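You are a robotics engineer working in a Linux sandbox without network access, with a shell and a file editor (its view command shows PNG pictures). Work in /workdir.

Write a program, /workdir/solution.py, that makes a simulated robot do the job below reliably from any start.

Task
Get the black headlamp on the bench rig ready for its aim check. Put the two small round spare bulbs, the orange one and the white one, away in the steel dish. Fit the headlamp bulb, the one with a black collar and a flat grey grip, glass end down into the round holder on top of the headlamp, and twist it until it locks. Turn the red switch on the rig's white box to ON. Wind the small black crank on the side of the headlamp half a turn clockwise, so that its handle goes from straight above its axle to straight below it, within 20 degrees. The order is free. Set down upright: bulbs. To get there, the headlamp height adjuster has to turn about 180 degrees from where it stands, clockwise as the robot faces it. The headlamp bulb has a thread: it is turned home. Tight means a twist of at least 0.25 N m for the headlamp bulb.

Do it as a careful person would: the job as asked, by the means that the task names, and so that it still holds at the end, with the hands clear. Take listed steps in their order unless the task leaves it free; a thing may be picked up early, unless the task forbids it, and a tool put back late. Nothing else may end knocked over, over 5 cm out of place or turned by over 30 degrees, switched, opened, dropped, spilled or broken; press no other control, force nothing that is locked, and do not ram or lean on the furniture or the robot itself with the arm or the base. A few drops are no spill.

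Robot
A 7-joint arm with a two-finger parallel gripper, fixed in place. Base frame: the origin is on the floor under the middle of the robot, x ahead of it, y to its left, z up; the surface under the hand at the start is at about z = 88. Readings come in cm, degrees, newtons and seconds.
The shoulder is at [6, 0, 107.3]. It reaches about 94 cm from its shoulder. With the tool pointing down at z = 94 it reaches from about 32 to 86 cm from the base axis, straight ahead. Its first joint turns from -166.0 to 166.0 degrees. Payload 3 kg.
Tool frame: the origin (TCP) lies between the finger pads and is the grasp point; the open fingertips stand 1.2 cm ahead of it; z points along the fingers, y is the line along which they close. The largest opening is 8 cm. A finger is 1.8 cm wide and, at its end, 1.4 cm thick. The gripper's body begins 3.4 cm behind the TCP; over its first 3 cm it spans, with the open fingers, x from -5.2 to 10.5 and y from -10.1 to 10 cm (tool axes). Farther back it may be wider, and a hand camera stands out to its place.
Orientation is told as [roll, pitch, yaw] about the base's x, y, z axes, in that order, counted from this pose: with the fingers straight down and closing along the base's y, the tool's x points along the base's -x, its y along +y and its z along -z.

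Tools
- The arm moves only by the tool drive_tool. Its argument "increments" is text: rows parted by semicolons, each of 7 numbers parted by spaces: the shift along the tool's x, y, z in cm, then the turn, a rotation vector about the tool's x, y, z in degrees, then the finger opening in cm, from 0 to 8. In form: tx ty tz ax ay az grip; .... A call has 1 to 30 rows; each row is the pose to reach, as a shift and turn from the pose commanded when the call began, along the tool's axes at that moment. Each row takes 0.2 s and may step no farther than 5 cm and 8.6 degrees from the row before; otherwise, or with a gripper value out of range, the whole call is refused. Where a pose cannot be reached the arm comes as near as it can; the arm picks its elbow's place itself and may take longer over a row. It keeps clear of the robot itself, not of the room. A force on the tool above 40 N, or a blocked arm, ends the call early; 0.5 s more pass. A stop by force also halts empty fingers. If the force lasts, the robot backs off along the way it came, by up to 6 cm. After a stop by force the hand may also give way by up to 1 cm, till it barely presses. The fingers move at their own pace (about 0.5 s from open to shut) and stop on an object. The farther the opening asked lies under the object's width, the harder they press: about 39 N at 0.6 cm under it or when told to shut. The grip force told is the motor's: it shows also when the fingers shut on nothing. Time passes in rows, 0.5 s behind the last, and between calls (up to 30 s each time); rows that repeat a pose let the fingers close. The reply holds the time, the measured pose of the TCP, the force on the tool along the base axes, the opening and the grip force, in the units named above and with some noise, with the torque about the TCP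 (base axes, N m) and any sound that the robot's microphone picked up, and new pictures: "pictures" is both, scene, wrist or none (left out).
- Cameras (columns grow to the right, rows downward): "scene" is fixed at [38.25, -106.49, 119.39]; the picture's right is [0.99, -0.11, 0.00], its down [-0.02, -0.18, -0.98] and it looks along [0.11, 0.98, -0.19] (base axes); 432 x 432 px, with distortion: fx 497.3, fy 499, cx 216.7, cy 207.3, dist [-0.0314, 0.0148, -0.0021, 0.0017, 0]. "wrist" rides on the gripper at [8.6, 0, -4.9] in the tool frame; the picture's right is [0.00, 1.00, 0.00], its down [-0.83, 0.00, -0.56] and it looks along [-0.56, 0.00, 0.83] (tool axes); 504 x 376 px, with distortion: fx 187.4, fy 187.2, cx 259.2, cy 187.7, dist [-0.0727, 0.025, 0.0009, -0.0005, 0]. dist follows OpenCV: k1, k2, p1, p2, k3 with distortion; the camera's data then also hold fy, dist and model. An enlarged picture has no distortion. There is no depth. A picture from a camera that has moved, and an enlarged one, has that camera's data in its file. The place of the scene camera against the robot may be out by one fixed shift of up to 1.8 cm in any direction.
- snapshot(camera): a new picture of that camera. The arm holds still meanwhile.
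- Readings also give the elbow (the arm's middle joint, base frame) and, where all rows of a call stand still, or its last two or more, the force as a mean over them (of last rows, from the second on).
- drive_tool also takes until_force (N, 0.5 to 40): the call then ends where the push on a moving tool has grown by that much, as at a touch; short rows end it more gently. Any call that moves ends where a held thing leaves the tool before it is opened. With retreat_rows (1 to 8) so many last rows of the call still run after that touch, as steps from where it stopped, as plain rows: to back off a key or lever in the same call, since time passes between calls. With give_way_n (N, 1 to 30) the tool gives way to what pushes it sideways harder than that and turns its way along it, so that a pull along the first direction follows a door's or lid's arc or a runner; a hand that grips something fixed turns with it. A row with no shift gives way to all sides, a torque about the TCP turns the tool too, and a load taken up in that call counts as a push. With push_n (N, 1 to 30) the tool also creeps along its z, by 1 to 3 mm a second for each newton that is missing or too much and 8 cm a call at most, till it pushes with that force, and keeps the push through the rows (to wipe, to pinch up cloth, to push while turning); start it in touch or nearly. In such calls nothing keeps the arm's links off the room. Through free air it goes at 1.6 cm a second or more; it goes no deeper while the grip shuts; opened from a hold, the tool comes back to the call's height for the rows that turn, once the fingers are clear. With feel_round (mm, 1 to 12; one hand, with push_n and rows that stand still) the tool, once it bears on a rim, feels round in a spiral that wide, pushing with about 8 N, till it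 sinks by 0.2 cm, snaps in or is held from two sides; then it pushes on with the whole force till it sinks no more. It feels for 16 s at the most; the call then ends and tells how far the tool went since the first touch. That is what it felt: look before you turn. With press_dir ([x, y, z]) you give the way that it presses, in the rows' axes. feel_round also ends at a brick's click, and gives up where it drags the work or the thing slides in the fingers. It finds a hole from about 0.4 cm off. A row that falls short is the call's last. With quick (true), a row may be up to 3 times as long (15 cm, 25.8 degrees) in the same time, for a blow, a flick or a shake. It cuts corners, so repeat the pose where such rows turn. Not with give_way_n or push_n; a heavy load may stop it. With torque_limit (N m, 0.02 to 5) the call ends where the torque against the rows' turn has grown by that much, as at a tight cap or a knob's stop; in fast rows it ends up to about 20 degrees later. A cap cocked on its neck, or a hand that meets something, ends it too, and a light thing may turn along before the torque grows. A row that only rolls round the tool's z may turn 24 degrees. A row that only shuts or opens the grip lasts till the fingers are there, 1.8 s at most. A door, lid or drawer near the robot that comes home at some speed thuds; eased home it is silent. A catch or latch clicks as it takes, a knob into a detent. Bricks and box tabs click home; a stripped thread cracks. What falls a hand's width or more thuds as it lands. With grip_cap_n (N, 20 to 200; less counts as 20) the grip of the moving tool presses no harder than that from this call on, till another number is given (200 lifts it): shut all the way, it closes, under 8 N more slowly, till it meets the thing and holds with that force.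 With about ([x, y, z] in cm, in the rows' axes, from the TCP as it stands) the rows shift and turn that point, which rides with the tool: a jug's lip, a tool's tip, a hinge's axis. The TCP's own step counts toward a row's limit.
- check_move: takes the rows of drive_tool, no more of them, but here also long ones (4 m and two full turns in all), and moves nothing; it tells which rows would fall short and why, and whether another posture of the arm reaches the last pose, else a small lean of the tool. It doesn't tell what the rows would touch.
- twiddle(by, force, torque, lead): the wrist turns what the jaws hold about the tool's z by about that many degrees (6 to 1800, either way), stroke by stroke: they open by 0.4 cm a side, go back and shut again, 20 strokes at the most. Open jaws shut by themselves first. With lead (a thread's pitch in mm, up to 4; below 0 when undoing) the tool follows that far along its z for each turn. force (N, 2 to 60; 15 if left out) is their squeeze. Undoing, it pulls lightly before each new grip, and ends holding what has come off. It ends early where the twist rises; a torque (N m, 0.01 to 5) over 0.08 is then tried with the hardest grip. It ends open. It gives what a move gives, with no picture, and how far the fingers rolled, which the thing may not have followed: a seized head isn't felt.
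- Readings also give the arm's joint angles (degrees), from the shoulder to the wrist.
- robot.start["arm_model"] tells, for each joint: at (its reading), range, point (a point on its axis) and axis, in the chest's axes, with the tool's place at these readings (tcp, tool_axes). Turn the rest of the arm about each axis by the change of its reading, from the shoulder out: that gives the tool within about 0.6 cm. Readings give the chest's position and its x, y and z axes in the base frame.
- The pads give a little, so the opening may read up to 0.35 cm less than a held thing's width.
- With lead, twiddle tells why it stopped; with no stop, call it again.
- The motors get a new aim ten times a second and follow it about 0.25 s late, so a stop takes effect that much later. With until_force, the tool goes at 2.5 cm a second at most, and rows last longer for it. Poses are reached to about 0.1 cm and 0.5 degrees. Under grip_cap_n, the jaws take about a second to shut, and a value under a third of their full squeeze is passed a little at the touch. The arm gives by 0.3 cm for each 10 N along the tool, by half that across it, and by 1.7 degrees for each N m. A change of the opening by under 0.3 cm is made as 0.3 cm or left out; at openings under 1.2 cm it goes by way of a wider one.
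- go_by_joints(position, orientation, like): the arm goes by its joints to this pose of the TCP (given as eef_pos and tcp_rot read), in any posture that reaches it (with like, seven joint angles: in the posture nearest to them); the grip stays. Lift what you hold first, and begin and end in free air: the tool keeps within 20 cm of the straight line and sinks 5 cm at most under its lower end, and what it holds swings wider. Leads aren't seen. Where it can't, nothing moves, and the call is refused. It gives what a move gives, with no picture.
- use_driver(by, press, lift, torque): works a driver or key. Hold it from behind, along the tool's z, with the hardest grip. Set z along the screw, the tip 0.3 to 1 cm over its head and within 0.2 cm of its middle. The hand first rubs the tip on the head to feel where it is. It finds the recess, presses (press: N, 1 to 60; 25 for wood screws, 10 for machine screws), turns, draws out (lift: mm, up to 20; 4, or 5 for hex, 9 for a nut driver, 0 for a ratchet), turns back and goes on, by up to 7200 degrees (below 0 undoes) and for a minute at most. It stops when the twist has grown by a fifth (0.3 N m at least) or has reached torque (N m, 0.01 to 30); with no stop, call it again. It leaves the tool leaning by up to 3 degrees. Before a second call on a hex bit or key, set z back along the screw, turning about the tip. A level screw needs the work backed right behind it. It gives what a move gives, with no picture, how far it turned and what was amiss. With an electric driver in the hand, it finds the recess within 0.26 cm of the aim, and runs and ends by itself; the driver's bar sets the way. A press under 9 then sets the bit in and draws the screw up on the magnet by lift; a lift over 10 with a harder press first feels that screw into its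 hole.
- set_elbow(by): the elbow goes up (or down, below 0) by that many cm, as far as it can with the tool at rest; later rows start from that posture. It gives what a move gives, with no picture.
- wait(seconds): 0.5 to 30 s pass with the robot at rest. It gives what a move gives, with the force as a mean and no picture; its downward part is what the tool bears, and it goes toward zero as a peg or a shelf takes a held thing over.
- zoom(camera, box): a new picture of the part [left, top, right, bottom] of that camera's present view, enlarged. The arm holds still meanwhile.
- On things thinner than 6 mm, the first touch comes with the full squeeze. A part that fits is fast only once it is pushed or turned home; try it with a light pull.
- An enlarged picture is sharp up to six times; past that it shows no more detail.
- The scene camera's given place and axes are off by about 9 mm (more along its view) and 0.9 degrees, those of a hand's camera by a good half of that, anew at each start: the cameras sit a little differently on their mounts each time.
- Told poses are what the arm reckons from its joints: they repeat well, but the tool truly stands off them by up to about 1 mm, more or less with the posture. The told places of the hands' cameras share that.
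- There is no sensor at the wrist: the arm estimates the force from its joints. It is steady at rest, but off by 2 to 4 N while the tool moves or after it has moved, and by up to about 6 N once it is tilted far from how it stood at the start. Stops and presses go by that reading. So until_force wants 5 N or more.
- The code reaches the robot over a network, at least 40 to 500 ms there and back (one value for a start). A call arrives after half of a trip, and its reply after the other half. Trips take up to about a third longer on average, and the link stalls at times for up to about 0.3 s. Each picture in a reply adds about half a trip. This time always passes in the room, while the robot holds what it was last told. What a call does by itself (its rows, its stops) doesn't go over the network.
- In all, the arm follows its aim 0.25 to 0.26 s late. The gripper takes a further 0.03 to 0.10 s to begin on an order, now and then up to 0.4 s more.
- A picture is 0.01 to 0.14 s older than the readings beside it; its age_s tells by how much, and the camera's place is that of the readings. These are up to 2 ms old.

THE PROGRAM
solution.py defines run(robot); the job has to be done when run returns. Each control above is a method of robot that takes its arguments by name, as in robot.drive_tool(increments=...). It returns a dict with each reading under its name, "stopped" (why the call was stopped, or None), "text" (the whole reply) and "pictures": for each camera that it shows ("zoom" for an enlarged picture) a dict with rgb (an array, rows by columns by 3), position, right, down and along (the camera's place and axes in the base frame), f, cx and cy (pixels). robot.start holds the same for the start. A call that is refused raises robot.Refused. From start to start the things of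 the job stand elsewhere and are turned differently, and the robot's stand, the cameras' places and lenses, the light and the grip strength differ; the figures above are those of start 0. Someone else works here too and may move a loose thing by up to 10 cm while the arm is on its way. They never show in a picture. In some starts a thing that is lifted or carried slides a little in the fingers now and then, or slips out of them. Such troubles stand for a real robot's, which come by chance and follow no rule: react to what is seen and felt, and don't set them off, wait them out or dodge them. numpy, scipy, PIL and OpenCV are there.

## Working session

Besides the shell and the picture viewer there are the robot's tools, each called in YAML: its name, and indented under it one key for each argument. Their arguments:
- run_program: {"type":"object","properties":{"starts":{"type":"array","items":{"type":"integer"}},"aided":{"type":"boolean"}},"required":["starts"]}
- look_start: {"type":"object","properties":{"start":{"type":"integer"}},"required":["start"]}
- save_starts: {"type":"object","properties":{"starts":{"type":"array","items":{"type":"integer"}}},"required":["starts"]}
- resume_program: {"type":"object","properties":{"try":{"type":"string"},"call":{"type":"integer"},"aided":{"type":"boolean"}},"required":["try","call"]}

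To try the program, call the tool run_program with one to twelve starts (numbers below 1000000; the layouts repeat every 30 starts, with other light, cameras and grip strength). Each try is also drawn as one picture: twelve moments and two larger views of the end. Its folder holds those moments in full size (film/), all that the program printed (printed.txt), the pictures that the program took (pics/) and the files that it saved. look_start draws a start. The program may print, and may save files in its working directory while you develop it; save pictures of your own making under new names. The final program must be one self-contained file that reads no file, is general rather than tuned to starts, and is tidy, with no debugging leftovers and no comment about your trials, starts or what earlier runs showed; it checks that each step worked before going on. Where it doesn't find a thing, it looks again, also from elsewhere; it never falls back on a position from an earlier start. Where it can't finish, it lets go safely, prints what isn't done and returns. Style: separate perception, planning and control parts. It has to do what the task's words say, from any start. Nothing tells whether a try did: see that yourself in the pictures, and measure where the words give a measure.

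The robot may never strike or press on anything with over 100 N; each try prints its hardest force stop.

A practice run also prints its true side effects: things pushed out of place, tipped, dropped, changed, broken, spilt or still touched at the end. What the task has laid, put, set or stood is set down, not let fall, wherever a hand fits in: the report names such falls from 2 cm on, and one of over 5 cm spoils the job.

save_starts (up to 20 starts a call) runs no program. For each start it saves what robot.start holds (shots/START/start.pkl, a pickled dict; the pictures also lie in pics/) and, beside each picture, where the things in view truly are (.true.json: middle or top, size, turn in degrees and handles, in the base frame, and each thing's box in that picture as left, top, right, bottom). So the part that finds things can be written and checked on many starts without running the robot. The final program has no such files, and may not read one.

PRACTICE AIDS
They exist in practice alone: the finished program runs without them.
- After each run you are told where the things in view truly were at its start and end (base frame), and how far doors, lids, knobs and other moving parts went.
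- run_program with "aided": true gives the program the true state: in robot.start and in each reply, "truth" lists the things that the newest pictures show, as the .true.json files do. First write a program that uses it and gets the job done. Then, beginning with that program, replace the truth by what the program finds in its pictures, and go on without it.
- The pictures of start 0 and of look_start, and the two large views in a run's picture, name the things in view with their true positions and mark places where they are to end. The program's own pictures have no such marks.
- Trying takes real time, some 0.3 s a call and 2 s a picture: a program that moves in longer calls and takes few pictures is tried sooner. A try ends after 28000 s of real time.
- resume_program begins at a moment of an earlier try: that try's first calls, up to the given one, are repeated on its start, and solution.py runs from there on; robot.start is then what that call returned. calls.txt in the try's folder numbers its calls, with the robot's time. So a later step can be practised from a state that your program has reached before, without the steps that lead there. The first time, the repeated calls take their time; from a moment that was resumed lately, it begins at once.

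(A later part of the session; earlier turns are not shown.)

```bash
cd /workdir && cat src/22_calib.py src/23_fit.py src/24_rig.py src/26_loose.py
```

```text
# ---- The hand camera's mount, from marks on the bench seen from several poses ---------

def bench_texture(view, grid):
    """The bench top from above with its shading taken out, and where that is valid."""
    valid = view.shows(grid) & (np.linalg.norm(grid - view.pose.p, axis=-1) < 55)
    grey = view.sample(view.tones["light"], grid)
    return blur(grey, 1.0) - blur(grey, 6.0), valid


def peak_offset(three):
    bend = three[0] - 2 * three[1] + three[2]
    return 0.5 * (three[0] - three[2]) / bend if bend < 0 else 0.0


def match_marks(first, second, reach, half=12):
    """Pairs of grid places (row, column) that show the same mark in two textures."""
    (image_a, valid_a), (image_b, valid_b) = first, second
    window = np.ones((2 * half + 1,) * 2, np.uint8)
    usable = cv2.erode((valid_a & valid_b).astype(np.uint8), window, borderValue=0)
    corners = cv2.goodFeaturesToTrack(image_a, 60, 0.004, half, mask=usable, blockSize=15)
    padded = np.pad(image_b, reach)
    pairs = []
    for col, row in ([] if corners is None else corners.reshape(-1, 2).astype(int)):
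        patch = image_a[row - half:row + half + 1, col - half:col + half + 1]
        area = padded[row - half:row + half + 1 + 2 * reach, col - half:col + half + 1 + 2 * reach]
        score = cv2.matchTemplate(area, patch, cv2.TM_CCOEFF_NORMED)
        r, c = np.unravel_index(score.argmax(), score.shape)
        if score[r, c] > 0.8 and 0 < r < 2 * reach and 0 < c < 2 * reach:
            pairs.append([row, col, row + r - reach + peak_offset(score[r - 1:r + 2, c]),
                          col + c - reach + peak_offset(score[r, c - 1:c + 2])])
    return np.reshape(pairs, (-1, 2, 2))


def calibrate_mount(views, rig):
    """Corrects the views' mount till they agree on the marks; tells on how many they do."""
    step, guess = 0.15, np.zeros(6)
    grid = level_grid(rig, BENCH_X, BENCH_Y, BENCH_Z, step)
    for reach, scales in ((22, (1.0, 0.3, 0.1)), (6, (0.1, 0.04)), (4, (0.04,))):
        textures = [bench_texture(view, grid) for view in views]
        links = []
        for i, j in itertools.combinations(range(len(views)), 2):
            cells = match_marks(textures[i], textures[j], reach)
            points = grid[0, 0] + step * cells @ rig.R[:, :2].T
            links.append([(views[k].told, views[k].pose.inv()(points[:, side]))
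                          for side, k in enumerate((i, j))])

        def misses(change):
            mount = Pose().nudged(change)
            ends = [[meet_plane(told @ mount, rays, BENCH_Z) for told, rays in link] for link in links]
            return np.concatenate([(a - b)[:, :2] for a, b in ends])

        for scale in scales:
            guess = least_squares(lambda change: np.append(misses(change), scale * change),
                                  guess, loss="cauchy", f_scale=scale).x
        for view in views:
            view.mount = Pose().nudged(guess)
    return int(np.sum(np.linalg.norm(misses(guess), axis=1) < 0.12))



# ---- Fitting the outline of a thing to pictures --------------------------------------

def outline(parts, eye, count=48):
    """For each part, points on the visible stretches of its outline and the ways outward."""
    middles = [part.corners.mean(0) for part in parts]
    ahead = unit(np.mean(middles, 0) - eye)
    across = np.linalg.svd(ahead[None])[2][1:]

    def flat(points):
        return (100 * (points - eye) @ across.T / ((points - eye) @ ahead)[:, None]).astype(np.float32)

    rings = [part.corners[cv2.convexHull(flat(part.corners), returnPoints=False)[:, 0]] for part in parts]
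    edges = []
    for ring, middle in zip(rings, middles):
        closed = np.vstack([ring, ring[:1]])
        marks = np.append(0, np.cumsum(np.linalg.norm(np.diff(flat(closed), axis=0), axis=1)))
        at = (np.arange(count) + 0.5) / count * marks[-1]
        points = np.column_stack([np.interp(at, marks, column) for column in closed.T])
        outward = unit(np.cross(np.diff(closed, axis=0)[np.searchsorted(marks, at) - 1], points - eye))
        outward *= np.sign(np.sum(outward * (points - middle), 1, keepdims=True))
        seen = np.ones(count, bool)
        for other, cover, its_middle in zip(parts, rings, middles):
            if other.solid and np.linalg.norm(its_middle - eye) < np.linalg.norm(middle - eye):
                seen &= [cv2.pointPolygonTest(flat(cover), point.tolist(), False) < 0 for point in flat(points)]
        edges.append((points[seen], outward[seen]))
    return edges


def outline_contrast(views, parts, pose, width):
    """How much of each part's outline is seen, and a function that tells its contrast.

    The function takes small changes of the pose, and gives a row of parts for each.
    """
    probes, seen_points = [], np.full(len(parts), 4.0)
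    for view in views:
        for k, (points, outward) in enumerate(outline(parts, pose.inv()(view.pose.p))):
            seen = view.shows(pose(points))
            if seen.sum() > 3:
                scale = view.pixels_per_cm(pose(points[seen]).mean(0))
                reach = max(width, 1.2 / scale) * outward[seen]
                image = blur(view.tones[parts[k].tone], max(0.6 * width * scale, 0.7))
                probes.append((view, image, k, np.vstack([points[seen] - reach, points[seen] + reach])))
                seen_points[k] += seen.sum()

    def contrast(changes):
        turns, total = from_rotvec(changes[:, 3:]), np.zeros((len(changes), len(parts)))
        for view, image, k, points in probes:
            moved = pose(np.einsum("mij,nj->mni", turns, points) + changes[:, None, :3])
            inner, outer = np.split(view.sample(image, moved), 2, axis=1)
            step = np.linalg.norm(inner - outer, axis=-1) if image.ndim == 3 else inner - outer
            total[:, k] += np.sum(step / (np.abs(step) + 0.25), 1)
        return total / seen_points

    return seen_points, contrast


def fit(views, parts, pose, spread, widths=(0.3, 0.12, 0.05)):
    """The pose that suits the pictures best, and how well: 0 is no outline, 1 a perfect one.

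    `spread` tells how far off the first pose may be, along and about its own axes.
    """
    for width in widths:
        seen_points, contrast = outline_contrast(views, parts, pose, width)
        weights = seen_points * [part.weight for part in parts]
        change, _ = climb(lambda changes: contrast(changes) @ weights, np.zeros(6),
                          np.multiply(spread, width / widths[0]), 6, 160)
        pose = pose.nudged(change)
    each = np.maximum(contrast(change[None])[0], 0.01)
    return pose, np.exp(np.average(np.log(each), weights=weights))


# ---- The rig ---------------------------------------------------------------------------

def box_faces(xs, ys, zs):
    """Points spread over the top, the front and the sides of a box, and their normals."""
    low, high = np.transpose([xs, ys, zs])
    shares = np.linspace(0.1, 0.9, 3)
    faces = [(low + np.insert(pair, axis, end) * (high - low), np.eye(3)[axis] * (2 * end - 1))
             for axis, end in ((0, 0), (1, 0), (1, 1), (2, 1))
             for pair in itertools.product(shares, shares)]
    return np.array(faces).transpose(1, 0, 2)


def rig_paint():
    """Patches of the rig: their tone, its least value, their points and their normals."""
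    label = block([LABEL_X], np.add(LABEL_Y, (0.8, -0.8)), np.linspace(*np.add(LABEL_Z, (0.8, -0.8)), 3))
    margin = block([LABEL_X], np.add(LABEL_Y, (-1.4, 1.4)), np.linspace(*LABEL_Z, 3))
    return [("warm", 0.55, label, np.tile(-X, (6, 1))),
            ("cool", -0.4, margin, np.tile(-X, (6, 1))),
            ("light", -0.3, margin, np.tile(-X, (6, 1))),
            ("red", 0.55, SWITCH_AXLE - np.outer((0.8, 1.6, 2.4), X), np.zeros((3, 3))),
            ("dark", 0.3, *box_faces((-12, 5), (-8.5, 7), (93, 105))),
            ("cool", 0.2, *box_faces((-19, 5), (19.7, 40), (111, 118)))]


def find_rig(views):
    """The rig's rough pose, and how well its worst patch fits (-1 to 1).

    Each red spot is tried as the rig's switch, with the rig facing every way.
    """
    patches = [([np.clip((blur(view.tones[tone], 1.2) - least) / 0.2, -1, 1) for view in views], *shape)
               for tone, least, *shape in rig_paint()]

    def fits(tries):
        turns, rows = from_rotvec(np.outer(tries[:, 2], Z)), []
        for images, points, normals in patches:
            points = np.einsum("mij,nj->mni", turns, points - SWITCH_AXLE * (X + Y))
            points += (tries * (X + Y))[:, None]
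            normals = np.einsum("mij,nj->mni", turns, normals)
            total, count = 0, 2
            for view, image in zip(views, images):
                seen = view.shows(points) & (np.sum((view.pose.p - points) * normals, -1) >= 0)
                total, count = total + np.sum(view.sample(image, points) * seen, 1), count + seen.sum(1)
            rows.append(total / count)
        return np.array(rows)

    spots = [view.on_plane(pixel, SWITCH_AXLE[2]) for view in views for pixel in
             cv2.connectedComponentsWithStats(np.uint8(blur(view.tones["red"], 1.0) > 0.7))[3][1:]]
    guesses = [(*spot[:2], yaw) for spot in spots if np.linalg.norm(spot[:2]) < 120 for yaw in range(0, 360, 6)]
    if not guesses:
        return None, -1.0
    best, _ = climb(lambda tries: fits(tries).sum(0), guesses, (1.2, 1.2, 4.0))
    return upright(best * (X + Y), best[2]) @ Pose(-SWITCH_AXLE * (X + Y)), fits(best[None]).min()

def measure_rig(rough, label_views, holder_views):
    """The rig's pose from close pictures of the switch's label and the holder, or None."""
    label, on_label = fit(label_views, [LABEL], rough @ Pose(SWITCH_AXLE), (0.5, 0.5, 0, 0, 0, 0))
    holder, on_holder = fit(holder_views, HOLDER, rough @ Pose(HOLDER_TOP * Z), (0.7, 0.7, 0.1, 0, 0, 0),
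                            (0.4, 0.15, 0.06))
    misfit = np.linalg.norm((label.p - holder.p)[:2]) - np.linalg.norm(SWITCH_AXLE[:2])
    if min(on_label, on_holder) < 0.4 or abs(misfit) > 0.6:
        return None
    return upright(holder.p * (X + Y), heading(label.p - holder.p) - heading(SWITCH_AXLE))


def axle_angle(views, part, axle, angles):
    """How far a part stands turned about an axle's x, or None if it is at none of the angles."""
    fits = [fit(views, [part], axle @ Pose(R=turn(X, angle)), (0.08, 0.08, 0.08, 10, 0, 0))
            for angle in angles]
    pose, quality = max(fits, key=lambda found: found[1])
    way = axle.inv()(pose(part.corners.mean(0)))
    return np.degrees(np.arctan2(-way[1], way[2])) if quality > 0.3 else None


# ---- Loose things ----------------------------------------------------------------------

def sees(view, points, room):
    near = np.linalg.norm(points - view.pose.p, axis=-1) < 55
    return near & view.shows(points) & ~room.hides(view.pose.p, points)


def mark_evidence(kind, view, places):
    """How strongly a view shows a thing's marks: one row for each yaw, one column a place."""
    scale = view.focal[0] / max(view.pose.p[2] - BENCH_Z, 8.0)
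    groups = []
    for tone, points in kind.marks:
        image = blur(view.tones[tone], 1.0) - blur(view.tones[tone], 2.0 * scale)
        image = image / (np.abs(image) + 0.25)
        groups.append([view.sample(image, places[:, None] + points @ turn(Z, yaw).T).mean(1)
                       for yaw in kind.yaws])
    return np.min(groups, 0) + 0.3 * np.mean(groups, 0)


def spot(name, views, room, count=4):
    """Rough poses at which a thing may lie on the bench, well apart from one another."""
    kind = KINDS[name]
    places = level_grid(room.rig, (-49, -3), (-52, 52), BENCH_Z, 0.5).reshape(-1, 3)
    if name != "dish":
        places[:, 2] = room.support(places) + kind.rest_height
    places = places[room.is_free(places + 0.5 * Z, KINDS if name == "dish" else [name])]
    middles = places + np.mean([points.mean(0)[2] for _, points in kind.marks]) * Z
    total, looks = np.zeros((len(kind.yaws), len(places))), np.full(len(places), 0.5)
    for view in views:
        seen = sees(view, middles, room)
        if seen.any():
            total[:, seen] += mark_evidence(kind, view, places[seen])
            looks += seen
    evidence, guesses = total / looks, []
    for _ in range(count):
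        yaw, place = np.unravel_index(evidence.argmax(), evidence.shape)
        guesses.append(upright(places[place], kind.yaws[yaw]))
        evidence[:, np.linalg.norm(places - places[place], axis=1) < 2.5] = -np.inf
    return guesses


def recognise(name, views, room, guesses, doubt=0.0):
    """The pose near one of the guesses at which the views show a thing best, or None."""
    kind, best, least = KINDS[name], None, KINDS[name].least_fit + doubt
    spread = (0.4, 0.4, 0, 0, 0, 12 if len(kind.yaws) > 1 else 0)
    for guess in guesses:
        seeing = [view for view in views if sees(view, guess(kind.parts[0].corners), room).mean() > 0.4]
        if seeing:
            pose, quality = fit(seeing, kind.parts, guess, spread)
            middle = pose(kind.marks[0][1])
            warmth = np.median([view.sample(view.tones["warm"], middle) for view in seeing])
            if quality > least and kind.warmth[0] < warmth < kind.warmth[1]:
                best, least = pose, quality
    return best


def held_bulb(view, tool, held):
    """The headlamp bulb's pose in the tool frame, or None; it may have slid between the pads."""
    middle = held(3 * Z)
    along = unit((middle - tool.inv()(view.pose.p)) * (X + Z))
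    sight = Pose(middle, np.column_stack([np.cross(Y, along), Y, along]))
    inside = sight.inv() @ held
    parts = [Part(inside(part.corners), "any", solid=part.solid) for part in (CAGE_RING, COLLAR, TAB)]
    fits = []
    for aside in (0, 0.7, -0.7):
        rough, _ = fit([view], parts, tool @ sight @ Pose(aside * X), (0.4, 0.05, 0.3, 0, 3, 0), (0.3, 0.15))
        fits.append(fit([view], parts, rough, (0.06, 0.04, 0.3, 0, 2, 0), (0.1, 0.06, 0.04)))
    pose, quality = max(fits, key=lambda found: found[1])
    return tool.inv() @ pose @ inside if quality > 0.45 else None
```

```bash
cd /workdir && cat src/40_arm.py src/42_plan.py src/44_moves.py
```

```text
# ======================================================================================
# Planning
# ======================================================================================

def finger_spheres(opening):
    """Rows of x, y, z and radius, in the tool frame, that fill the fingers."""
    parts = ((0.45, 0.75, 0.5), (0.95, 0.75, 0.5), (0.7, -0.1, 0.65),
             (1.1, -1.2, 0.65), (1.7, -2.2, 0.65), (1.9, -3.1, 0.7))
    return np.array([(x, side * (opening / 2 + out), z, radius)
                     for side in (-1, 1) for x in (-0.45, 0.45) for out, z, radius in parts])


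def hand_spheres():
    """The same for the gripper's body, its camera and the flange."""
    rows = [(x, y, -4.9, 1.5) for x in (-0.7, 0.7) for y in np.linspace(-8.6, 8.6, 13)]
    rows += [(0, y, z, radius) for z, radius in ((-6.6, 2.6), (-8.6, 3.0))
             for y in np.linspace(radius - 10.3, 10.3 - radius, 8)]
    rows += [(-4.9, y, z, 0.4) for y in np.linspace(-1.85, 1.85, 5) for z in (-4.55, -6.2, -7.8)]
    rows += [(*(turn(Y, 34) @ corner + (9.25, 0, -6.5)), 0.55)
             for corner in itertools.product((-0.8, 0.8), repeat=3)]
    rows += [(7.2, 0, -7.5, 0.8), (5.8, 0, -8.2, 0.8), (4.4, 0, -8.9, 0.8)]
    rows += [(0, 0, z, 4.6) for z in (-13.5, -17, -20.7, -24.5)]
    rows += [(x, y, z, radius) for x in (-2.1, 0, 2.1)
             for y, z, radius in ((-5.6, -12.7, 2.1), (-7.8, -12.2, 1.5))]
    return np.array(rows + [(0, 8.6, -10.2, 2.0)])


HAND = hand_spheres()
NO_LOAD = np.empty((0, 4))
MAST = np.array([-14.5, 17.0, 0.0])


def sight_spheres(opening):
    """The parts of the hand that its camera sees."""
    return np.vstack([finger_spheres(opening), HAND[(HAND[:, 0] < 1) & (HAND[:, 2] > -7)]])


def placed(spheres, poses):
    """The spheres at each of the poses."""
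    centres = np.array([pose(spheres[:, :3]) for pose in poses])
    return np.dstack([centres, np.broadcast_to(spheres[:, 3], centres.shape[:2])])


def carried(name, held):
    """The spheres of a thing whose pose in the tool frame is `held`."""
    return placed(KINDS[name].spheres, [held])[0]


def lowest(spheres):
    return (spheres[..., 2] - spheres[..., 3]).min(-1)


def outside(beyond):
    """Signed distance from a box, given how far a point lies beyond it along each axis."""
    return np.linalg.norm(np.maximum(beyond, 0), axis=-1) + np.minimum(beyond.max(-1), 0)


class Kinematics:
    """The arm's chain, for trying a way before it is driven."""

    STRAIGHT_ELBOW = 27.0

    def __init__(self, start):
        model = start["arm_model"]
        chest = Pose(start["chest position"], np.transpose(start["chest axes"]))
        self.at = np.array(model["at"])
        self.low, self.high = np.transpose(model["range"])
        self.low[3] = self.STRAIGHT_ELBOW
        self.points = chest(model["point"])
        self.axes = unit(model["axis"]) @ chest.R.T
        tool_axes = Rotation.from_matrix(np.transpose(model["tool_axes"])).as_matrix()
        self.tool = chest @ Pose(model["tcp"], tool_axes)
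        self.shoulder = self.points[0]

    def chain(self, joints):
        """The tool's pose, and a point and the direction of each joint's axis."""
        turns = from_rotvec(self.axes * (joints - self.at)[:, None])
        R, p = np.eye(3), np.zeros(3)
        points, axes = np.empty((7, 3)), np.empty((7, 3))
        for k in range(7):
            points[k], axes[k] = R @ self.points[k] + p, R @ self.axes[k]
            R = R @ turns[k]
            p = points[k] - R @ self.points[k]
        return Pose(p, R) @ self.tool, points, axes

    def jacobian(self, joints):
        tool, points, axes = self.chain(joints)
        return tool, np.vstack([np.cross(axes, tool.p - points).T / 50, axes.T])

    def follow(self, joints, goal):
        """The joints that reach a nearby pose with the least motion, or None."""
        for _ in range(12):
            tool, J = self.jacobian(joints)
            error = np.append((goal.p - tool.p) / 50, np.radians(rotvec(goal.R @ tool.R.T)))
            if np.abs(error).max() < 1e-3:
                return joints
            step = J.T @ np.linalg.solve(J @ J.T + 1e-4 * np.eye(6), error)
            joints = joints + np.degrees(step) * min(1.0, 0.3 / np.abs(step).max())
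        return None

    def track(self, joints, poses):
        """The joints at each of the poses in turn, or None if one is out of reach."""
        track = []
        for pose in poses:
            joints = self.follow(joints, pose)
            if joints is None or self.margin(joints) < 0:
                return None
            track.append(joints)
        return track

    def plain_posture(self, goal):
        """Joints for a pose with the elbow up over the arm's plane, or None."""
        joints = np.array([heading(goal.p - self.shoulder), -10, 0, 110, 0, 80, 0])
        tool = self.chain(joints)[0]
        joints[6] -= wrap(heading(goal.R[:, 1]) - heading(tool.R[:, 1]))
        for pose in subdivide([self.chain(joints)[0], goal], 10, 15):
            joints = self.follow(joints, pose)
            if joints is None:
                return None
        middle = (self.low[6] + self.high[6]) / 2
        return np.append(joints[:6], middle + wrap(joints[6] - middle))

    def swivels(self, joints, goal, steps=5):
        """These joints, then others for the same pose with the elbow ever farther out."""
        yield joints
        way = np.linalg.svd(self.jacobian(joints)[1])[2][-1]
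        fronts = [(joints, way), (joints, -way)]
        for _ in range(steps):
            reached, fronts = fronts, []
            for joints, last_way in reached:
                way = np.linalg.svd(self.jacobian(joints)[1])[2][-1]
                way *= np.sign(way @ last_way)
                joints = self.follow(joints + 20 * way, goal)
                if joints is not None:
                    fronts.append((joints, way))
                    yield joints

    def margin(self, joints):
        """Degrees left to the nearest joint limit or to the stretched elbow."""
        return min((joints - self.low).min(), (self.high - joints).min())

    def agility(self, joints):
        """How readily the tool moves in its worst direction; 0 in a singular posture."""
        return np.linalg.svd(self.jacobian(joints)[1], compute_uv=False)[-1]

    def link_spheres(self, joints):
        """Spheres that fill the wrist, the forearm and the elbow."""
        _, points, axes = self.chain(joints)
        wrist, along, side = points[5], axes[4], axes[5]
        parts = ((0, -0.8, 5.0), (0, 4, 5.2), (0, 8.2, 5.0), (6, 9, 3.4), (11, 8.3, 3.4),
                 (17, 5, 4.6), (22, 0, 5.8), (30, 0, 5.8))
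        rows = [(*(wrist - back * along + out * side), radius) for back, out, radius in parts]
        return np.array(rows + [(*points[3], 8.5), (*(points[0] + 24 * axes[2]), 6.5)])


def crank_handle(angle, x):
    """The handle's axis at depth x, with the crank wound clockwise from straight up."""
    return x * X + CRANK_AXLE * (Y + Z) + CRANK_RADIUS * turn(X, angle)[:, 2]


class Room:
    """The rig with what stands round it, as obstacles."""

    def __init__(self, rig, shoulder):
        self.things, self.last_places, self.crank = {}, {}, 0.0
        self.tubes = {"robot": Tube(Pose(shoulder * (X + Y)), 10.0, shoulder[2] + 6),
                      "mast": Tube(Pose(MAST), 3.0, 165.0),
                      "mast head": Tube(Pose(MAST + 152 * Z), 10.0, 16.0)}
        self.set_rig(rig)

    def set_rig(self, rig):
        self.rig = rig
        self.tubes["holder"] = Tube(rig @ Pose(100 * Z), HOLDER_RADIUS, HOLDER_TOP - 100)
        self.tubes["switch"] = Tube(rig @ Pose(SWITCH_AXLE, turn(Y, -90)), 2.0, 2.9)
        self.tubes["hub"] = Tube(rig @ Pose(CRANK_AXLE, turn(Y, -90)), 1.35, 2.9)
        self.set_crank(self.crank)

    def set_crank(self, angle):
        self.crank = angle
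        root = Pose(crank_handle(angle, CRANK_AXLE[0]), turn(Y, -90))
        self.tubes["handle"] = Tube(self.rig @ root, HANDLE_RADIUS, CRANK_AXLE[0] - HANDLE_X[0])

    def put(self, name, pose):
        """Notes where a thing is; the dish takes along what lies in it."""
        if name == "dish":
            for spare in filter(self.is_put_away, SPARES):
                self.put(spare, self.things[spare].shifted(pose.p - self.last_places["dish"]))
        hull = KINDS[name].hull
        self.things[name], self.tubes[name] = pose, replace(hull, frame=pose @ hull.frame)
        self.last_places[name] = pose.p

    def remove(self, name):
        self.things.pop(name, None)
        self.tubes.pop(name, None)

    def in_dish(self, points):
        dish = self.last_places.get("dish", np.full(3, np.inf))
        return np.linalg.norm((points - dish)[..., :2], axis=-1) < DISH_BORE

    def is_put_away(self, name):
        return name in self.things and bool(self.in_dish(self.things[name].p))

    def floor(self):
        """The height above which the hand is clear of loose things, wherever they are."""
        bulb = self.things.get("headlamp bulb")
        fitted = bulb is not None and bulb.p[2] > SEAT_Z - 1
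        return BENCH_Z + (DISH_HEIGHT if fitted else TAB_TOP) + 0.5

    def gaps(self, spheres, ignore=()):
        """The distance of each sphere from each obstacle."""
        centres, radii, gaps = spheres[..., :3], spheres[..., 3], {}
        in_rig = self.rig.inv()(centres)
        for name, (low, high) in FIXTURES.items():
            if name not in ignore:
                gaps[name] = outside(np.maximum(low - in_rig, in_rig - high)) - radii
        for name, tube in self.tubes.items():
            if name not in ignore:
                x, y, z = np.moveaxis(tube.frame.inv()(centres), -1, 0)
                r = np.hypot(x, y)
                bore = tube.bore + tube.flare * z / tube.length if tube.bore else -np.inf
                across = np.maximum(r - tube.radius, bore - r)
                gaps[name] = outside(np.stack([across, np.maximum(-z, z - tube.length)], -1)) - radii
        return gaps

    def clearance(self, spheres, ignore=()):
        """The least gap within each set of spheres."""
        return np.min([gap.min(-1) for gap in self.gaps(spheres, ignore).values()], 0)

    def is_free(self, points, ignore):
        """Whether there is room for a small thing at each of the points."""
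        spheres = np.column_stack([points, np.full(len(points), 0.4)])
        return self.clearance(spheres[:, None], ignore) > 0

    def support(self, points):
        """The height of what a small thing would lie on at each of the points."""
        x, y, _ = np.moveaxis(self.rig.inv()(points), -1, 0)
        height = BENCH_Z + DISH_FLOOR * self.in_dish(points)
        for low, high in (FIXTURES["rig plate"], FIXTURES["blue plate"]):
            height = np.where((x > low[0]) & (y > low[1]) & (y < high[1]), high[2], height)
        return height

    def hides(self, eye, points):
        """Whether one of the big boxes lies between a camera and each point."""
        eye, points = self.rig.inv()(eye), self.rig.inv()(points)
        hidden = np.zeros(points.shape[:-1], bool)
        for name in ("white box", "headlamp", "blue box", "blue controls"):
            low, high = ((np.array(corner) - eye) / (points - eye + 1e-9) for corner in FIXTURES[name])
            enters, leaves = np.minimum(low, high).max(-1), np.maximum(low, high).min(-1)
            hidden |= (enters < leaves) & (enters < 1) & (leaves > 0)
        return hidden



# ---- Choosing among manoeuvres, and the way to them ----------------------------------

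@dataclass
class Leg:
    """Poses to go through: the opening, what fingers and load may touch, and what moves along."""
    poses: list
    opening: float
    touches: tuple = ()
    load: np.ndarray = field(default_factory=lambda: NO_LOAD)
    moves: tuple = ()


@dataclass
class Manoeuvre:
    """Legs that begin at a stage in free air."""
    stage: Pose
    legs: list
    cost: float = 0.0
    joints: np.ndarray = None
    clearance: float = 0.0

    def moved(self, in_room=Pose(), in_hand=Pose()):
        """The same manoeuvre after its object has moved in the room or in the hand."""
        legs = [replace(leg, poses=[in_room @ pose @ in_hand.inv() for pose in leg.poses]) for leg in self.legs]
        return replace(self, stage=in_room @ self.stage @ in_hand.inv(), legs=legs)


def joint_distance(a, b):
    """Degrees between postures; the wrist's joints count less, as they move less."""
    return np.linalg.norm((a - b) * (1, 1, 0.8, 0.8, 0.5, 0.5, 0.35), axis=-1)


class Planner:
    """Tries motions on a model of the arm and the room; it shuns the stages in `snags`."""

    LEAST_CLEARANCE, GOOD_CLEARANCE, TRAVEL_CLEARANCE = 0.3, 1.5, 2.5
    LEAST_MARGIN, GOOD_MARGIN = 4.0, 18.0
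    GOOD_AGILITY = 0.14

    def __init__(self, arm, room):
        self.arm, self.room = arm, room
        self.snags = []

    def hand_clearance(self, poses, opening, touches=(), load=NO_LOAD, moves=()):
        """The clearance of the hand and its load at each pose."""
        front = np.vstack([finger_spheres(opening), load])
        return np.minimum(self.room.clearance(placed(HAND, poses), moves),
                          self.room.clearance(placed(front, poses), touches + moves))

    def link_clearance(self, track):
        return self.room.clearance(np.array([self.arm.link_spheres(q) for q in track])).min()

    def strain(self, clearance, margin=np.inf, agility=np.inf):
        """The cost of coming near things, joint limits or singular postures."""
        if clearance < self.LEAST_CLEARANCE or margin < self.LEAST_MARGIN:
            return np.inf
        return (4 * max(self.GOOD_CLEARANCE - clearance, 0) ** 2
                + (max(self.GOOD_MARGIN - margin, 0) / 8) ** 2
                + (max(self.GOOD_AGILITY - agility, 0) / 0.05) ** 2)

    def sweep(self, manoeuvre):
        """The poses along a manoeuvre, and the hand's least clearance there."""
        poses, clearance = [manoeuvre.stage], np.inf
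        for leg in manoeuvre.legs:
            more = subdivide([poses[-1], *leg.poses], 1.5, 8.0)
            gaps = self.hand_clearance([poses[-1], *more], leg.opening, leg.touches, leg.load, leg.moves)
            poses, clearance = poses + more, min(clearance, gaps.min())
        return poses, clearance

    def arm_strain(self, joints, poses):
        track = self.arm.track(joints, [*poses[:-1:2], poses[-1]])
        if track is None:
            return np.inf
        return self.strain(self.link_clearance(track) - 0.3, min(map(self.arm.margin, track)),
                           min(map(self.arm.agility, track)))

    def posture(self, poses):
        """The best joints to begin these poses with, and their strain."""
        best, least = None, np.inf
        plain = self.arm.plain_posture(poses[0])
        for rank, joints in enumerate([] if plain is None else self.arm.swivels(plain, poses[0])):
            if least <= 0.2 * rank:
                break
            strain = 0.2 * rank + self.arm_strain(joints, poses)
< truncated lines 340-367 >
...st)

    def detours(self, joints):
        """Postures near these joints: with the elbow swung, or the hand drawn back or raised."""
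        pose, out = self.arm.chain(joints)[0], -self.room.rig.R[:, 0]
        yield from (other for other in self.arm.swivels(joints, pose, 7) if self.arm.margin(other) > 0)
        for way, length in itertools.product((-pose.R[:, 2], Z, out, unit(Z + out)), (6, 16)):
            track = self.arm.track(joints, subdivide([pose, pose.shifted(length * way)], 6, 10))
            if track:
                yield track[-1]

    def hubs(self):
        """Postures with the hand high over the bench."""
        for y, z, lean in itertools.product((-25, 0, 20), (112, 128), (0, 25)):
            joints = self.arm.plain_posture(self.room.rig @ tool_pose((-34, y, z), 0, lean))
            if joints is not None and self.arm.margin(joints) > self.LEAST_MARGIN:
                yield joints

    def swing_test(self, first, last, opening, load):
        """A test of whether the joints can go straight from one posture to another.

        The arm has to keep well clear of things and above the loose ones, except that near
        the first and the last posture it needs little more room than it has there.
        """
        parts = np.vstack([HAND, finger_spheres(opening), load])

        def room_at(track):
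            spheres = placed(parts, [self.arm.chain(joints)[0] for joints in track])
            links = np.array([self.arm.link_spheres(joints) for joints in track])
            return spheres, np.array([self.room.clearance(spheres) - self.TRAVEL_CLEARANCE,
                                      self.room.clearance(links) - self.TRAVEL_CLEARANCE,
                                      lowest(spheres) - self.room.floor()])

        ends, at_ends = room_at([first, last])

        def is_clear(a, b):
            spheres, spare = room_at(np.linspace(a, b, int(joint_distance(a, b) / 3) + 2))
            away = np.linalg.norm(spheres[:, None] - ends, axis=-1).max(-1)
            wanted = np.minimum(at_ends[:, None] - 0.3 + 0.05 * away, 0).min(-1)
            return bool(np.all(spare >= wanted))

        return is_clear

    def route(self, first, last, opening, load):
        """Postures by which the joints can swing from the first to the last, or None."""
        is_clear = self.swing_test(first, last, opening, load)
        if is_clear(first, last):
            return [first, last]
        nodes = np.array([first, last, *self.detours(first), *self.detours(last), *self.hubs()])
        lengths = joint_distance(nodes, nodes[:, None]) + 15
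        is_open = functools.cache(lambda i, j: is_clear(nodes[i], nodes[j]))
        while True:
            following = dijkstra(lengths, indices=1, return_predecessors=True)[1]
            path = [0]
            while following[path[-1]] >= 0:
                path.append(following[path[-1]])
            shut = next((link for link in itertools.pairwise(path) if not is_open(*sorted(link))), None)
            if shut is None:
                return list(nodes[path]) if len(path) > 1 else None
            lengths[shut] = lengths[shut[::-1]] = np.inf

# ---- The manoeuvres of the job -------------------------------------------------------

def by_cost(options, cost):
    return sorted(((cost(*option), *option) for option in itertools.product(*options)))


def ways_out(rig, pose, rise):
    """Costs and pairs of poses, the nearer first, by which to leave a place low on the bench."""
    back, out = -pose.R[:, 2], -rig.R[:, 0]
    yield 0.0, pose.shifted(3 * back), pose.shifted(rise * back / back[2])
    yield 0.2, pose.shifted(3 * Z), pose.shifted(rise * Z)
    yield 0.4, pose.shifted(2.7 * Z), pose.shifted(rise * Z + 7 * out)


def spare_flip_costs(planner, name):
    """What it costs to lay a spare bulb in the dish, when it is taken from one end or the other."""
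    releases = {flip: planner.choose(spare_releases(planner, name, tool_pose(0.3 * Z, flip).inv(),
                                                    planner.room.things["dish"])) for flip in (0, 180)}
    return {flip: release.cost / 2 if release else 10.0 for flip, release in releases.items()}


def spare_grasps(planner, name, flip_costs, bulb):
    """Ways to take a spare bulb across its globe."""
    opening, touches = 2 * GLOBE_RADIUS + 1.5, ("bench", name)
    options = by_cost(
        [flip_costs, range(-36, 37, 9), range(-36, 37, 9), range(-12, 13, 4)],
        lambda flip, skew, lean, side: flip_costs[flip] + (skew / 14) ** 2 + (lean / 18) ** 2 + (side / 9) ** 2)
    grasps = []
    for _, flip, skew, lean, side in options:
        pose = tool_pose(bulb.p, heading(bulb.R[:, 0]) + skew + flip, lean)
        pose = pose.turned(pose.R[:, 0], side)
        rise = bulb.p[2] - GLOBE_RADIUS + 0.3 - lowest(placed(finger_spheres(opening), [pose]))[0]
        grasps.append(pose.shifted(rise * pose.R[:, 2] / pose.R[2, 2]))
    roomy = planner.hand_clearance(grasps, opening, touches) > planner.LEAST_CLEARANCE + 0.1
    deep = np.array([grasp.inv()(bulb.p)[2] < 0.95 for grasp in grasps])
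    for (cost, *_), grasp in itertools.compress(zip(options, grasps), roomy & deep):
        for extra, near, stage in ways_out(planner.room.rig, grasp, 8.0):
            yield Manoeuvre(stage, [Leg([near, grasp], opening, touches)], cost + extra)


def rise_over(spheres, others):
    """How far each set of spheres has to rise to rest on the others."""
    apart = spheres[..., None, :] - others
    reach = (spheres[..., None, 3] + others[:, 3]) ** 2 - apart[..., 0] ** 2 - apart[..., 1] ** 2
    return np.where(reach > 0, np.sqrt(np.abs(reach)) - apart[..., 2], -5.0).max((-1, -2))


def spare_rakes(planner, name, bulb):
    """Ways to draw a spare bulb out of a corner, with a fingertip of the open hand hooked behind it.

    The bite is how far the fingertip reaches down behind the bulb; with too little, the bulb rolls.
    """
    rig, body, touches = planner.room.rig, carried(name, bulb), ("bench", name)
    out, across = -rig.R[:, 0], rig.R[:, 1]

    def hooks(tries):
        poses = [rig @ tool_pose(rig.inv()(bulb.p) + (x, y, 0), azimuth, lean) @ Pose(R=turn(X, side))
                 for x, y, azimuth, lean, side in tries]
        fingers = placed(finger_spheres(8), poses)
        rises = [rise_over(fingers + np.append(pull * out, 0), body) for pull in np.arange(0, 2.5, 0.4)]
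        rise = np.maximum(rises[0], bulb.p[2] - GLOBE_RADIUS + 0.3 - lowest(fingers))
        return [pose.shifted(up * Z) for pose, up in zip(poses, rise)], np.max(rises[1:], 0) - rise

    def merit(tries):
        poses, bites = hooks(tries)
        spare = planner.hand_clearance(poses, 8, touches) - planner.LEAST_CLEARANCE - 0.1
        tips = np.array([pose(Z - 4 * np.sign(pose.R[:, 1] @ out) * Y) for pose in poses])
        off_middle = np.abs((tips - bulb(-1.2 * X)) @ across)
        askew = np.array([pose.R[:, 1] @ across for pose in poses]) ** 2
        return (np.interp(bites, (-5, 0.32, 0.8), (-25, 0.6, 0.9)) - 0.25 * off_middle - 0.5 * askew
                + np.minimum(10 * spare, 0.4 * np.minimum(spare, 0.8)))

    guesses = list(itertools.product((-5, -4, -3), (-1.5, 0, 1.5), range(-90, 121, 15), (0, 12, 24), (-8, 0, 8)))
    (hook,), (bite,) = hooks([climb(merit, guesses, (0.8, 0.8, 10, 6, 5), 14, 240, 0.8)[0]])
    for cost, pull in enumerate((12, 8, 5, 3) if bite > 0.2 else ()):
        above, end = hook.shifted((bulb.p[2] + GLOBE_RADIUS + 1.8 - hook.p[2]) * Z), hook.shifted(pull * out)
        yield Manoeuvre(above.shifted(7 * out + 5 * Z),
                        [Leg([above.shifted(4 * out), above], 8, touches),
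                         Leg([hook, end], 8, touches), Leg([end.shifted(4 * Z)], 8, touches)], cost)


def spare_releases(planner, name, held, dish):
    """Ways to lay a spare bulb level on the dish's floor, with room left for the other."""
    room, load, width = planner.room, carried(name, held), 2 * GLOBE_RADIUS
    first = not any(map(room.is_put_away, SPARES))
    options = by_cost([(2.9, 2.4, 1.7), range(0, 360, 30), range(0, 360, 45), (0, 0.5, 1)],
                      lambda out, bearing, skew, righted: first * (5 * (2.9 - out) + 2 * (skew != 180)) + 2 * righted)
    front, tools = np.vstack([finger_spheres(width + 1), load]), []
    for _, out, bearing, skew, righted in options:
        tool = dish @ upright(turn(Z, bearing) @ (out, 0, 0), bearing + skew) @ Pose(1.1 * X) @ held.inv()
        tool = tool.toward(tool_pose(tool.p, heading(tool.R[:, 1]) - 90), righted) if righted else tool
        tools.append(tool.shifted((BENCH_Z + DISH_FLOOR + 0.1 - lowest(placed(front, [tool]))[0]) * Z))
    gaps = planner.hand_clearance(tools, width + 1, ("bench",), load)
    for k in np.argsort([option[0] + planner.strain(gap) for option, gap in zip(options, gaps)])[:100]:
        stage = tools[k].shifted((room.floor() + 0.3 - BENCH_Z - DISH_FLOOR) * Z)
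        yield Manoeuvre(stage, [Leg([tools[k]], width, ("bench",), load), Leg([stage], width + 1, ("bench",))],
                        options[k][0] + planner.strain(gaps[k]))


def bench_rests(room, name, held):
    """Ways to set a held thing down on a free part of the bench."""
    kind, load = KINDS[name], carried(name, held)
    options = by_cost([(-28, -33, -38), range(-20, 31, 5), range(0, 360, 45)],
                      lambda x, y, yaw: ((x + 33) / 8) ** 2 + ((y - 5) / 15) ** 2)
    for cost, x, y, yaw in options:
        place = room.rig @ upright((x, y, BENCH_Z + kind.rest_height), yaw)
        if room.clearance(np.array([[*place.p, 4.0]]), ("bench",)) > 0 and not room.in_dish(place.p):
            tool = place @ held.inv()
            stage = tool.shifted((room.floor() + 0.3 - BENCH_Z) * Z)
            yield Manoeuvre(stage, [Leg([tool], kind.grip_width, ("bench",), load),
                                    Leg([stage], kind.grip_width + 2, ("bench",))], cost)


def bulb_grip(lean):
    """The tool's pose on the headlamp bulb's flat grip, in that bulb's frame."""
    tip = 1.2 * np.cos(np.radians(lean)) + 0.9 * np.sin(np.radians(lean))
    return tool_pose((COLLAR_Z[1] + 0.3 + tip) * Z, 0, lean)


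def squared(held):
    """The headlamp bulb's pose in the tool frame once the jaws have set its grip between them."""
    pose = held.turned(held.R[:, 2], wrap(heading(held.R[1]) - 90, 180))
    return Pose(pose.p * (X + Z), pose.R)


def bulb_fittings(rig, held):
    """Ways to lower the headlamp bulb into its holder, to twist it and to let it go."""
    load, touches = carried("headlamp bulb", held), ("holder", "headlamp", "headlamp bulb")
    for cost, azimuth in by_cost([range(26, 75, 3)], lambda azimuth: ((azimuth - 50) / 40) ** 2):
        seated = rig @ upright(SEAT_Z * Z, azimuth + 90 - heading(held.R[1])) @ held.inv()
        twist = [seated.turned(Z, -angle, rig.p) for angle in np.linspace(0, MOST_TWIST, 9)]
        yield Manoeuvre(seated.shifted((HOLDER_TOP + 2 - SEAT_Z) * Z),
                        [Leg(twist, TAB_THICKNESS, touches, load),
                         Leg([twist[-1].shifted(4 * Z)], TAB_THICKNESS + 2.4, touches)], cost)


def bulb_lean_costs(planner):
    """The leans of the hand at which the headlamp bulb can be fitted, and what each costs."""
    fittings = {lean: planner.choose(bulb_fittings(planner.room.rig, bulb_grip(lean).inv()))
                for lean in (20, 28, 35, 42, 48)}
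    return {lean: fitting.cost + (lean / 25) ** 2 for lean, fitting in fittings.items() if fitting}


def bulb_grasps(lean_costs, bulb):
    """Ways to take the standing headlamp bulb at one of the leans; the jaws turn it square."""
    options = by_cost([lean_costs, (0, 180), (0, -8, 8, -16, 16)],
                      lambda lean, flip, skew: lean_costs[lean] + (skew / 8) ** 2)
    for cost, lean, flip, skew in options:
        grasp = bulb @ upright(np.zeros(3), flip + skew) @ bulb_grip(lean)
        yield Manoeuvre(grasp.shifted(7 * Z), [Leg([grasp], TAB_THICKNESS + 2.8, ("headlamp bulb",))], cost)


def switch_turns(rig, angle):
    """Ways to take the switch's bar and turn it to ON; the jaws may begin to turn it as they shut."""
    options = by_cost([range(5, 66, 10), (0.7, 1.1, 0.3), (-16.5, -16.9), (0, 10)],
                      lambda lean, up, x, lead: ((lean - 35) / 15) ** 2 + (up - 0.7) ** 2 - 2 * (x + 16.5) + lead / 10)
    for cost, lean, up, x, lead in options:
        square = tool_pose(x * X + SWITCH_AXLE * (Y + Z) + up * Z, 0, lean)
        arc = [rig @ square.turned(X, roll, SWITCH_AXLE)
               for roll in np.linspace(angle + lead, SWITCH_ON + 3, 10)]
        stage, away = (pose @ Pose(-5 * Z) for pose in (arc[0], arc[-1]))
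        yield Manoeuvre(stage, [Leg(arc[:1], 4.0, ("switch",)), Leg(arc, SWITCH_THICKNESS, ("switch",)),
                                Leg([away], 4.0, ("switch",))], cost)


def crank_strokes(rig, angle, stroke):
    """Ways to take the crank's handle and wind it on by a stroke, rolling with it."""
    options = by_cost([range(15, 76, 10), range(-30, 31, 10)],
                      lambda lean, offset: ((lean - 45) / 20) ** 2 + (offset / 15) ** 2)
    opening = 2 * HANDLE_RADIUS + 2.4
    for cost, lean, offset in options:
        grip = tool_pose(crank_handle(angle, -20.0), 0, lean).turned(X, offset - stroke / 2)
        arc = [rig @ grip.turned(X, part, CRANK_AXLE) for part in np.linspace(0, stroke, 13)]
        stage, away = (pose @ Pose(-5.5 * Z) for pose in (arc[0], arc[-1]))
        yield Manoeuvre(stage, [Leg(arc[:1], opening, ("handle",)), Leg(arc, 2 * HANDLE_RADIUS, moves=("handle",)),
                                Leg([away], opening, moves=("handle",))], cost)


# Places (rig frame), azimuths and leans from which the hand camera looks.
SURVEY = (((-38, -8, 124), 0, 10), ((-38, -28, 112), 55, 0), ((-36, -14, 106), 85, 15),
          ((-36, -8, 112), 0, -22), ((-36, 2, 108), 0, 22), ((-38, 22, 112), -60, 0),
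          ((-38, 8, 106), -95, 15), ((-34, 16, 122), 0, -5))
OVER_CRANK = ((-16, 0, 120), 0, 15)
OVER_HOLDER = ((-8, -10, 118), 45, 20)
BEFORE_SWITCH = ((-24, -34, 104), 0, 35)


def lookouts(start):
    """High poses to look out from, ever farther to both sides of where the hand began."""
    for aside in (0, -40, 0, 40, 80, 40, 0, -40, -80):
        bearing = np.clip(heading(start.p) + aside, -100, 90)
        yield tool_pose(turn(Z, bearing) @ (48, 0, 131), bearing, 28)


def station_over(rig, point):
    """A station from which the hand camera looks down on a point."""
    x, y, _ = rig.inv()(point)
    return (min(x, -29) + 1, y, 104), 0, 0


def stations(rig, station, opening):
    """A pose to look from, and stand-ins for it near by."""
    pose = rig @ tool_pose(*station)
    options = [(0, 4, -4, 8, -8), (0, 4, 9), (0, -25, 25, -50, 50)]
    for cost, x, z, yaw in by_cost(options, lambda x, z, yaw: (x * x + z * z) / 30 + (yaw / 25) ** 2):
        yield Manoeuvre(pose.turned(Z, yaw).shifted(rig.R @ (x, 0, z)), [Leg([], opening)], cost)
```

```bash
cd /workdir && cat src/60_driver.py src/62_pilot.py src/64_scout.py
```

```text
# ======================================================================================
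# Control
# ======================================================================================

GENTLE_GRIP, FULL_GRIP = 20, 200


class Driver:
    """The robot's controls, in terms of poses in the base frame."""

    def __init__(self, robot):
        self.robot = robot
        self.opening, self.load = 8.0, NO_LOAD
        self.read(robot.start)
        self.aim = self.pose
        self.lens = View(robot.start["pictures"]["wrist"], hand=self.in_sight())
        self.camera, self.mount = self.pose.inv() @ self.lens.told, Pose()

    def call(self, control, **arguments):
        try:
            return getattr(self.robot, control)(**arguments)
        except self.robot.Refused as refusal:
            raise Failed(f"{control} was refused ({refusal})") from None

    def read(self, reply):
        angles = Rotation.from_euler("xyz", reply["tcp_rot"], degrees=True)
        self.pose = Pose(reply["eef_pos"], angles.as_matrix() @ FINGERS_DOWN)
        self.joints = np.array(reply["joint angles"])
        self.gap = reply["finger_gap"]
        self.stopped = reply["stopped"]

    def drive(self, rows, opening=None, **options):
        """Drives through closely spaced poses; tells whether it came to the last one."""
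        if opening is not None:
            self.opening = float(np.clip(opening, 0, 8))
        for first in range(0, len(rows), 30):
            part = rows[first:first + 30]
            steps = [self.aim.inv() @ pose for pose in part]
            text = ";".join(" ".join(f"{n:.3f}" for n in (*s.p, *rotvec(s.R), self.opening))
                            for s in steps)
            self.read(self.call("drive_tool", increments=text, **options))
            if not self.stopped and not self.pose.is_near(part[-1], 1.5, 6):
                self.stopped = "it fell short"
            self.aim = self.pose if self.stopped else part[-1]
            if self.stopped:
                return False
        return True

    def move(self, *goals, step=4.0, swing=7.5, rest=0, **options):
        """Drives straight from goal to goal, by at most `step` and `swing` a row."""
        rows = subdivide([self.aim, *goals], step, swing)
        return self.drive(rows + rows[-1:] * rest, **options)

    def settle(self, goal, within=0.06):
        """Takes out what is left of the error to a goal in free air."""
        for _ in range(3):
            if self.pose.is_near(goal, within, 6 * within):
                break
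            self.aim = self.pose
            self.move(goal, step=1.0, rest=1)

    def set_fingers(self, opening, **options):
        self.drive([self.aim] * 2, opening, **options)

    def swing(self, joints, goal):
        """Goes by the joints to a posture near by, in which the tool has the goal's pose."""
        angles = Rotation.from_matrix(goal.R @ FINGERS_DOWN).as_euler("xyz", degrees=True)
        self.read(self.call("go_by_joints", position=goal.p.tolist(),
                            orientation=angles.tolist(), like=joints.tolist()))
        self.aim = self.pose if self.stopped else goal
        if self.stopped:
            raise Failed(f"the arm stopped on its way ({self.stopped})")

    def in_sight(self, with_load=True):
        """The spheres that block the hand camera's sight."""
        spheres = np.vstack([sight_spheres(self.gap), self.load if with_load else NO_LOAD])
        return placed(spheres, [self.pose])[0]

    def look(self):
        return View(self.call("snapshot", camera="wrist")["pictures"]["wrist"], self.mount, self.in_sight())

    def enlarge(self, point, radius, with_load=True):
        """An enlarged picture of a ball round a point."""
        lens, local = self.lens, (self.pose @ self.camera @ self.mount).inv()(point)
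        half = radius * lens.focal[0] / max(local[2], 1.0) * lens.size / lens.size.min()
        half = np.clip(half, lens.size / 14, lens.size / 2)
        middle = np.clip(lens.project(lens.pose(local)), half, lens.size - half)
        box = np.round(np.append(middle - half, middle + half)).astype(int).tolist()
        picture = self.call("zoom", camera="wrist", box=box)["pictures"]["zoom"]
        return View(picture, self.mount, self.in_sight(with_load))



class Pilot:
    """Takes the hand through free air to where a manoeuvre begins."""

    STRIDE = 30.0

    def __init__(self, driver, planner):
        self.driver, self.planner = driver, planner

    def begin(self, manoeuvres, purpose):
        """Chooses a manoeuvre, and goes to its stage in the posture from which it can be done."""
        driver, planner = self.driver, self.planner
        manoeuvre = planner.choose(manoeuvres)
        if manoeuvre is None:
            raise Cramped(f"the hand has no room to {purpose}")
        route = planner.route(driver.joints, manoeuvre.joints, max(driver.opening, driver.gap), driver.load)
        if route is None:
            planner.snags.append(manoeuvre.stage)
            raise Failed(f"there is no clear way to {purpose}")
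        stops = [joints for a, b in itertools.pairwise(route)
                 for joints in np.linspace(a, b, int(joint_distance(a, b) / self.STRIDE) + 2)[1:]]
        for joints in stops[:-1]:
            self.swing(joints, planner.arm.chain(joints)[0])
        self.swing(manoeuvre.joints, manoeuvre.stage)
        return manoeuvre

    def swing(self, joints, goal):
        links = self.planner.arm.link_spheres
        self.driver.swing(joints, goal)
        if np.abs(links(self.driver.joints) - links(joints)).max() > 5:
            raise Failed("the arm took another posture than it was asked to")

def find_bearings(driver):
    """Looks out from high up till the rig is seen; tells roughly where it stands."""
    views = [driver.lens]
    for pose in lookouts(driver.pose):
        if driver.move(pose):
            views.append(driver.look())
        if len(views) > 3:
            rig, quality = find_rig(views)
            if quality > 0.45:
                return rig
    raise Failed("the rig was not found")


class Scout:
    """Moves the hand camera about, and keeps the model of the room up to date."""

    def __init__(self, pilot):
        self.pilot, self.driver, self.room = pilot, pilot.driver, pilot.planner.room
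        self.surveys = 0

    def go(self, station):
        self.pilot.begin(stations(self.room.rig, station, max(self.driver.gap, self.driver.opening)), "look")

    def survey(self):
        """Pictures of the whole bench, from somewhat other places each time."""
        aside = (0, 6, -6)[self.surveys % 3]
        self.surveys += 1
        views = []
        for place, azimuth, lean in SURVEY:
            with contextlib.suppress(Failed):
                self.go((place + aside * Y, azimuth, lean))
                views.append(self.driver.look())
        return views

    def set_up(self):
        """Calibrates the camera, measures the rig and finds the loose things."""
        driver, room, views = self.driver, self.room, []
        for _ in range(3):
            latest = self.survey()
            views = views[-4:] + latest
            if calibrate_mount(views, room.rig) < 40:
                continue
            driver.mount = views[0].mount
            room.set_rig(find_rig(views)[0])
            holder = [self.close_up(station, HOLDER_TOP * Z, 4.0) for station in (OVER_CRANK, OVER_HOLDER)]
            rig = measure_rig(room.rig, [self.close_up(BEFORE_SWITCH, SWITCH_AXLE, 6.0)], holder)
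            if rig is not None:
                room.set_rig(rig)
                self.take_stock(latest, KINDS)
                return
        raise Failed("the rig could not be measured")

    def close_up(self, station, point, radius):
        self.go(station)
        return self.driver.enlarge(self.room.rig(point), radius)

    def take_stock(self, views, names):
        for name in names:
            self.note(name, recognise(name, views, self.room, spot(name, views, self.room)))

    def note(self, name, pose):
        if pose is None:
            self.room.remove(name)
        else:
            self.room.put(name, pose)

    def glance(self, name):
        """Looks for a thing from where the hand is: first at its last place, then all round."""
        def close_look(guess, doubt=0.0):
            corners = guess(np.vstack([part.corners for part in KINDS[name].parts]))
            middle = corners.mean(0)
            view = self.driver.enlarge(middle, np.linalg.norm(corners - middle, axis=1).max() + 1.5)
            return recognise(name, [view], self.room, [guess], doubt)

        known = [self.room.things[name]] if name in self.room.things else []
        pose = close_look(*known, doubt=0.07) if known else None
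        if pose is None:
            views = [self.driver.look()]
            rough = recognise(name, views, self.room, known + spot(name, views, self.room, 6), -0.05)
            pose = rough and close_look(rough)
        self.note(name, pose)
        return pose

    def search(self, name):
        """Finds a thing anew: from over the place where it last was, else on the whole bench."""
        room = self.room
        if name in room.last_places:
            self.go(station_over(room.rig, room.last_places[name]))
            self.glance(name)
        for _ in range(2):
            if name not in room.things:
                self.take_stock(self.survey(), [name])
        if name not in room.things:
            raise Failed(f"the {name} was not found")

    def bulb_in_hand(self, held):
        """How the headlamp bulb now sits in the fingers, or None."""
        driver = self.driver
        return held_bulb(driver.enlarge((driver.pose @ held)(3 * Z), 4.5, with_load=False), driver.pose, held)

    def read_angle(self, what, station, part, axle, angles):
        """How far a part stands turned about its axle; it is looked at from up to three places."""
        place, azimuth, lean = station
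        reach = np.linalg.norm(part.corners, axis=1).max()
        for aside in (0, 4, -4):
            view = self.close_up((place + aside * Y, azimuth, lean), axle - 3 * X, max(reach - 3, 5))
            angle = axle_angle([view], part, self.room.rig @ Pose(axle), angles)
            if angle is not None:
                return angle
        raise Failed(f"the {what} could not be made out")

    def switch_angle(self):
        return self.read_angle("switch", BEFORE_SWITCH, POINTER, SWITCH_AXLE, (SWITCH_OFF, -15, 15, SWITCH_ON))

    def crank_angle(self):
        room = self.room
        angle = self.read_angle("crank", OVER_CRANK, HANDLE, CRANK_AXLE, room.crank + np.arange(-30, 31, 15))
        room.set_crank(room.crank + wrap(angle - room.crank))
        return room.crank
```

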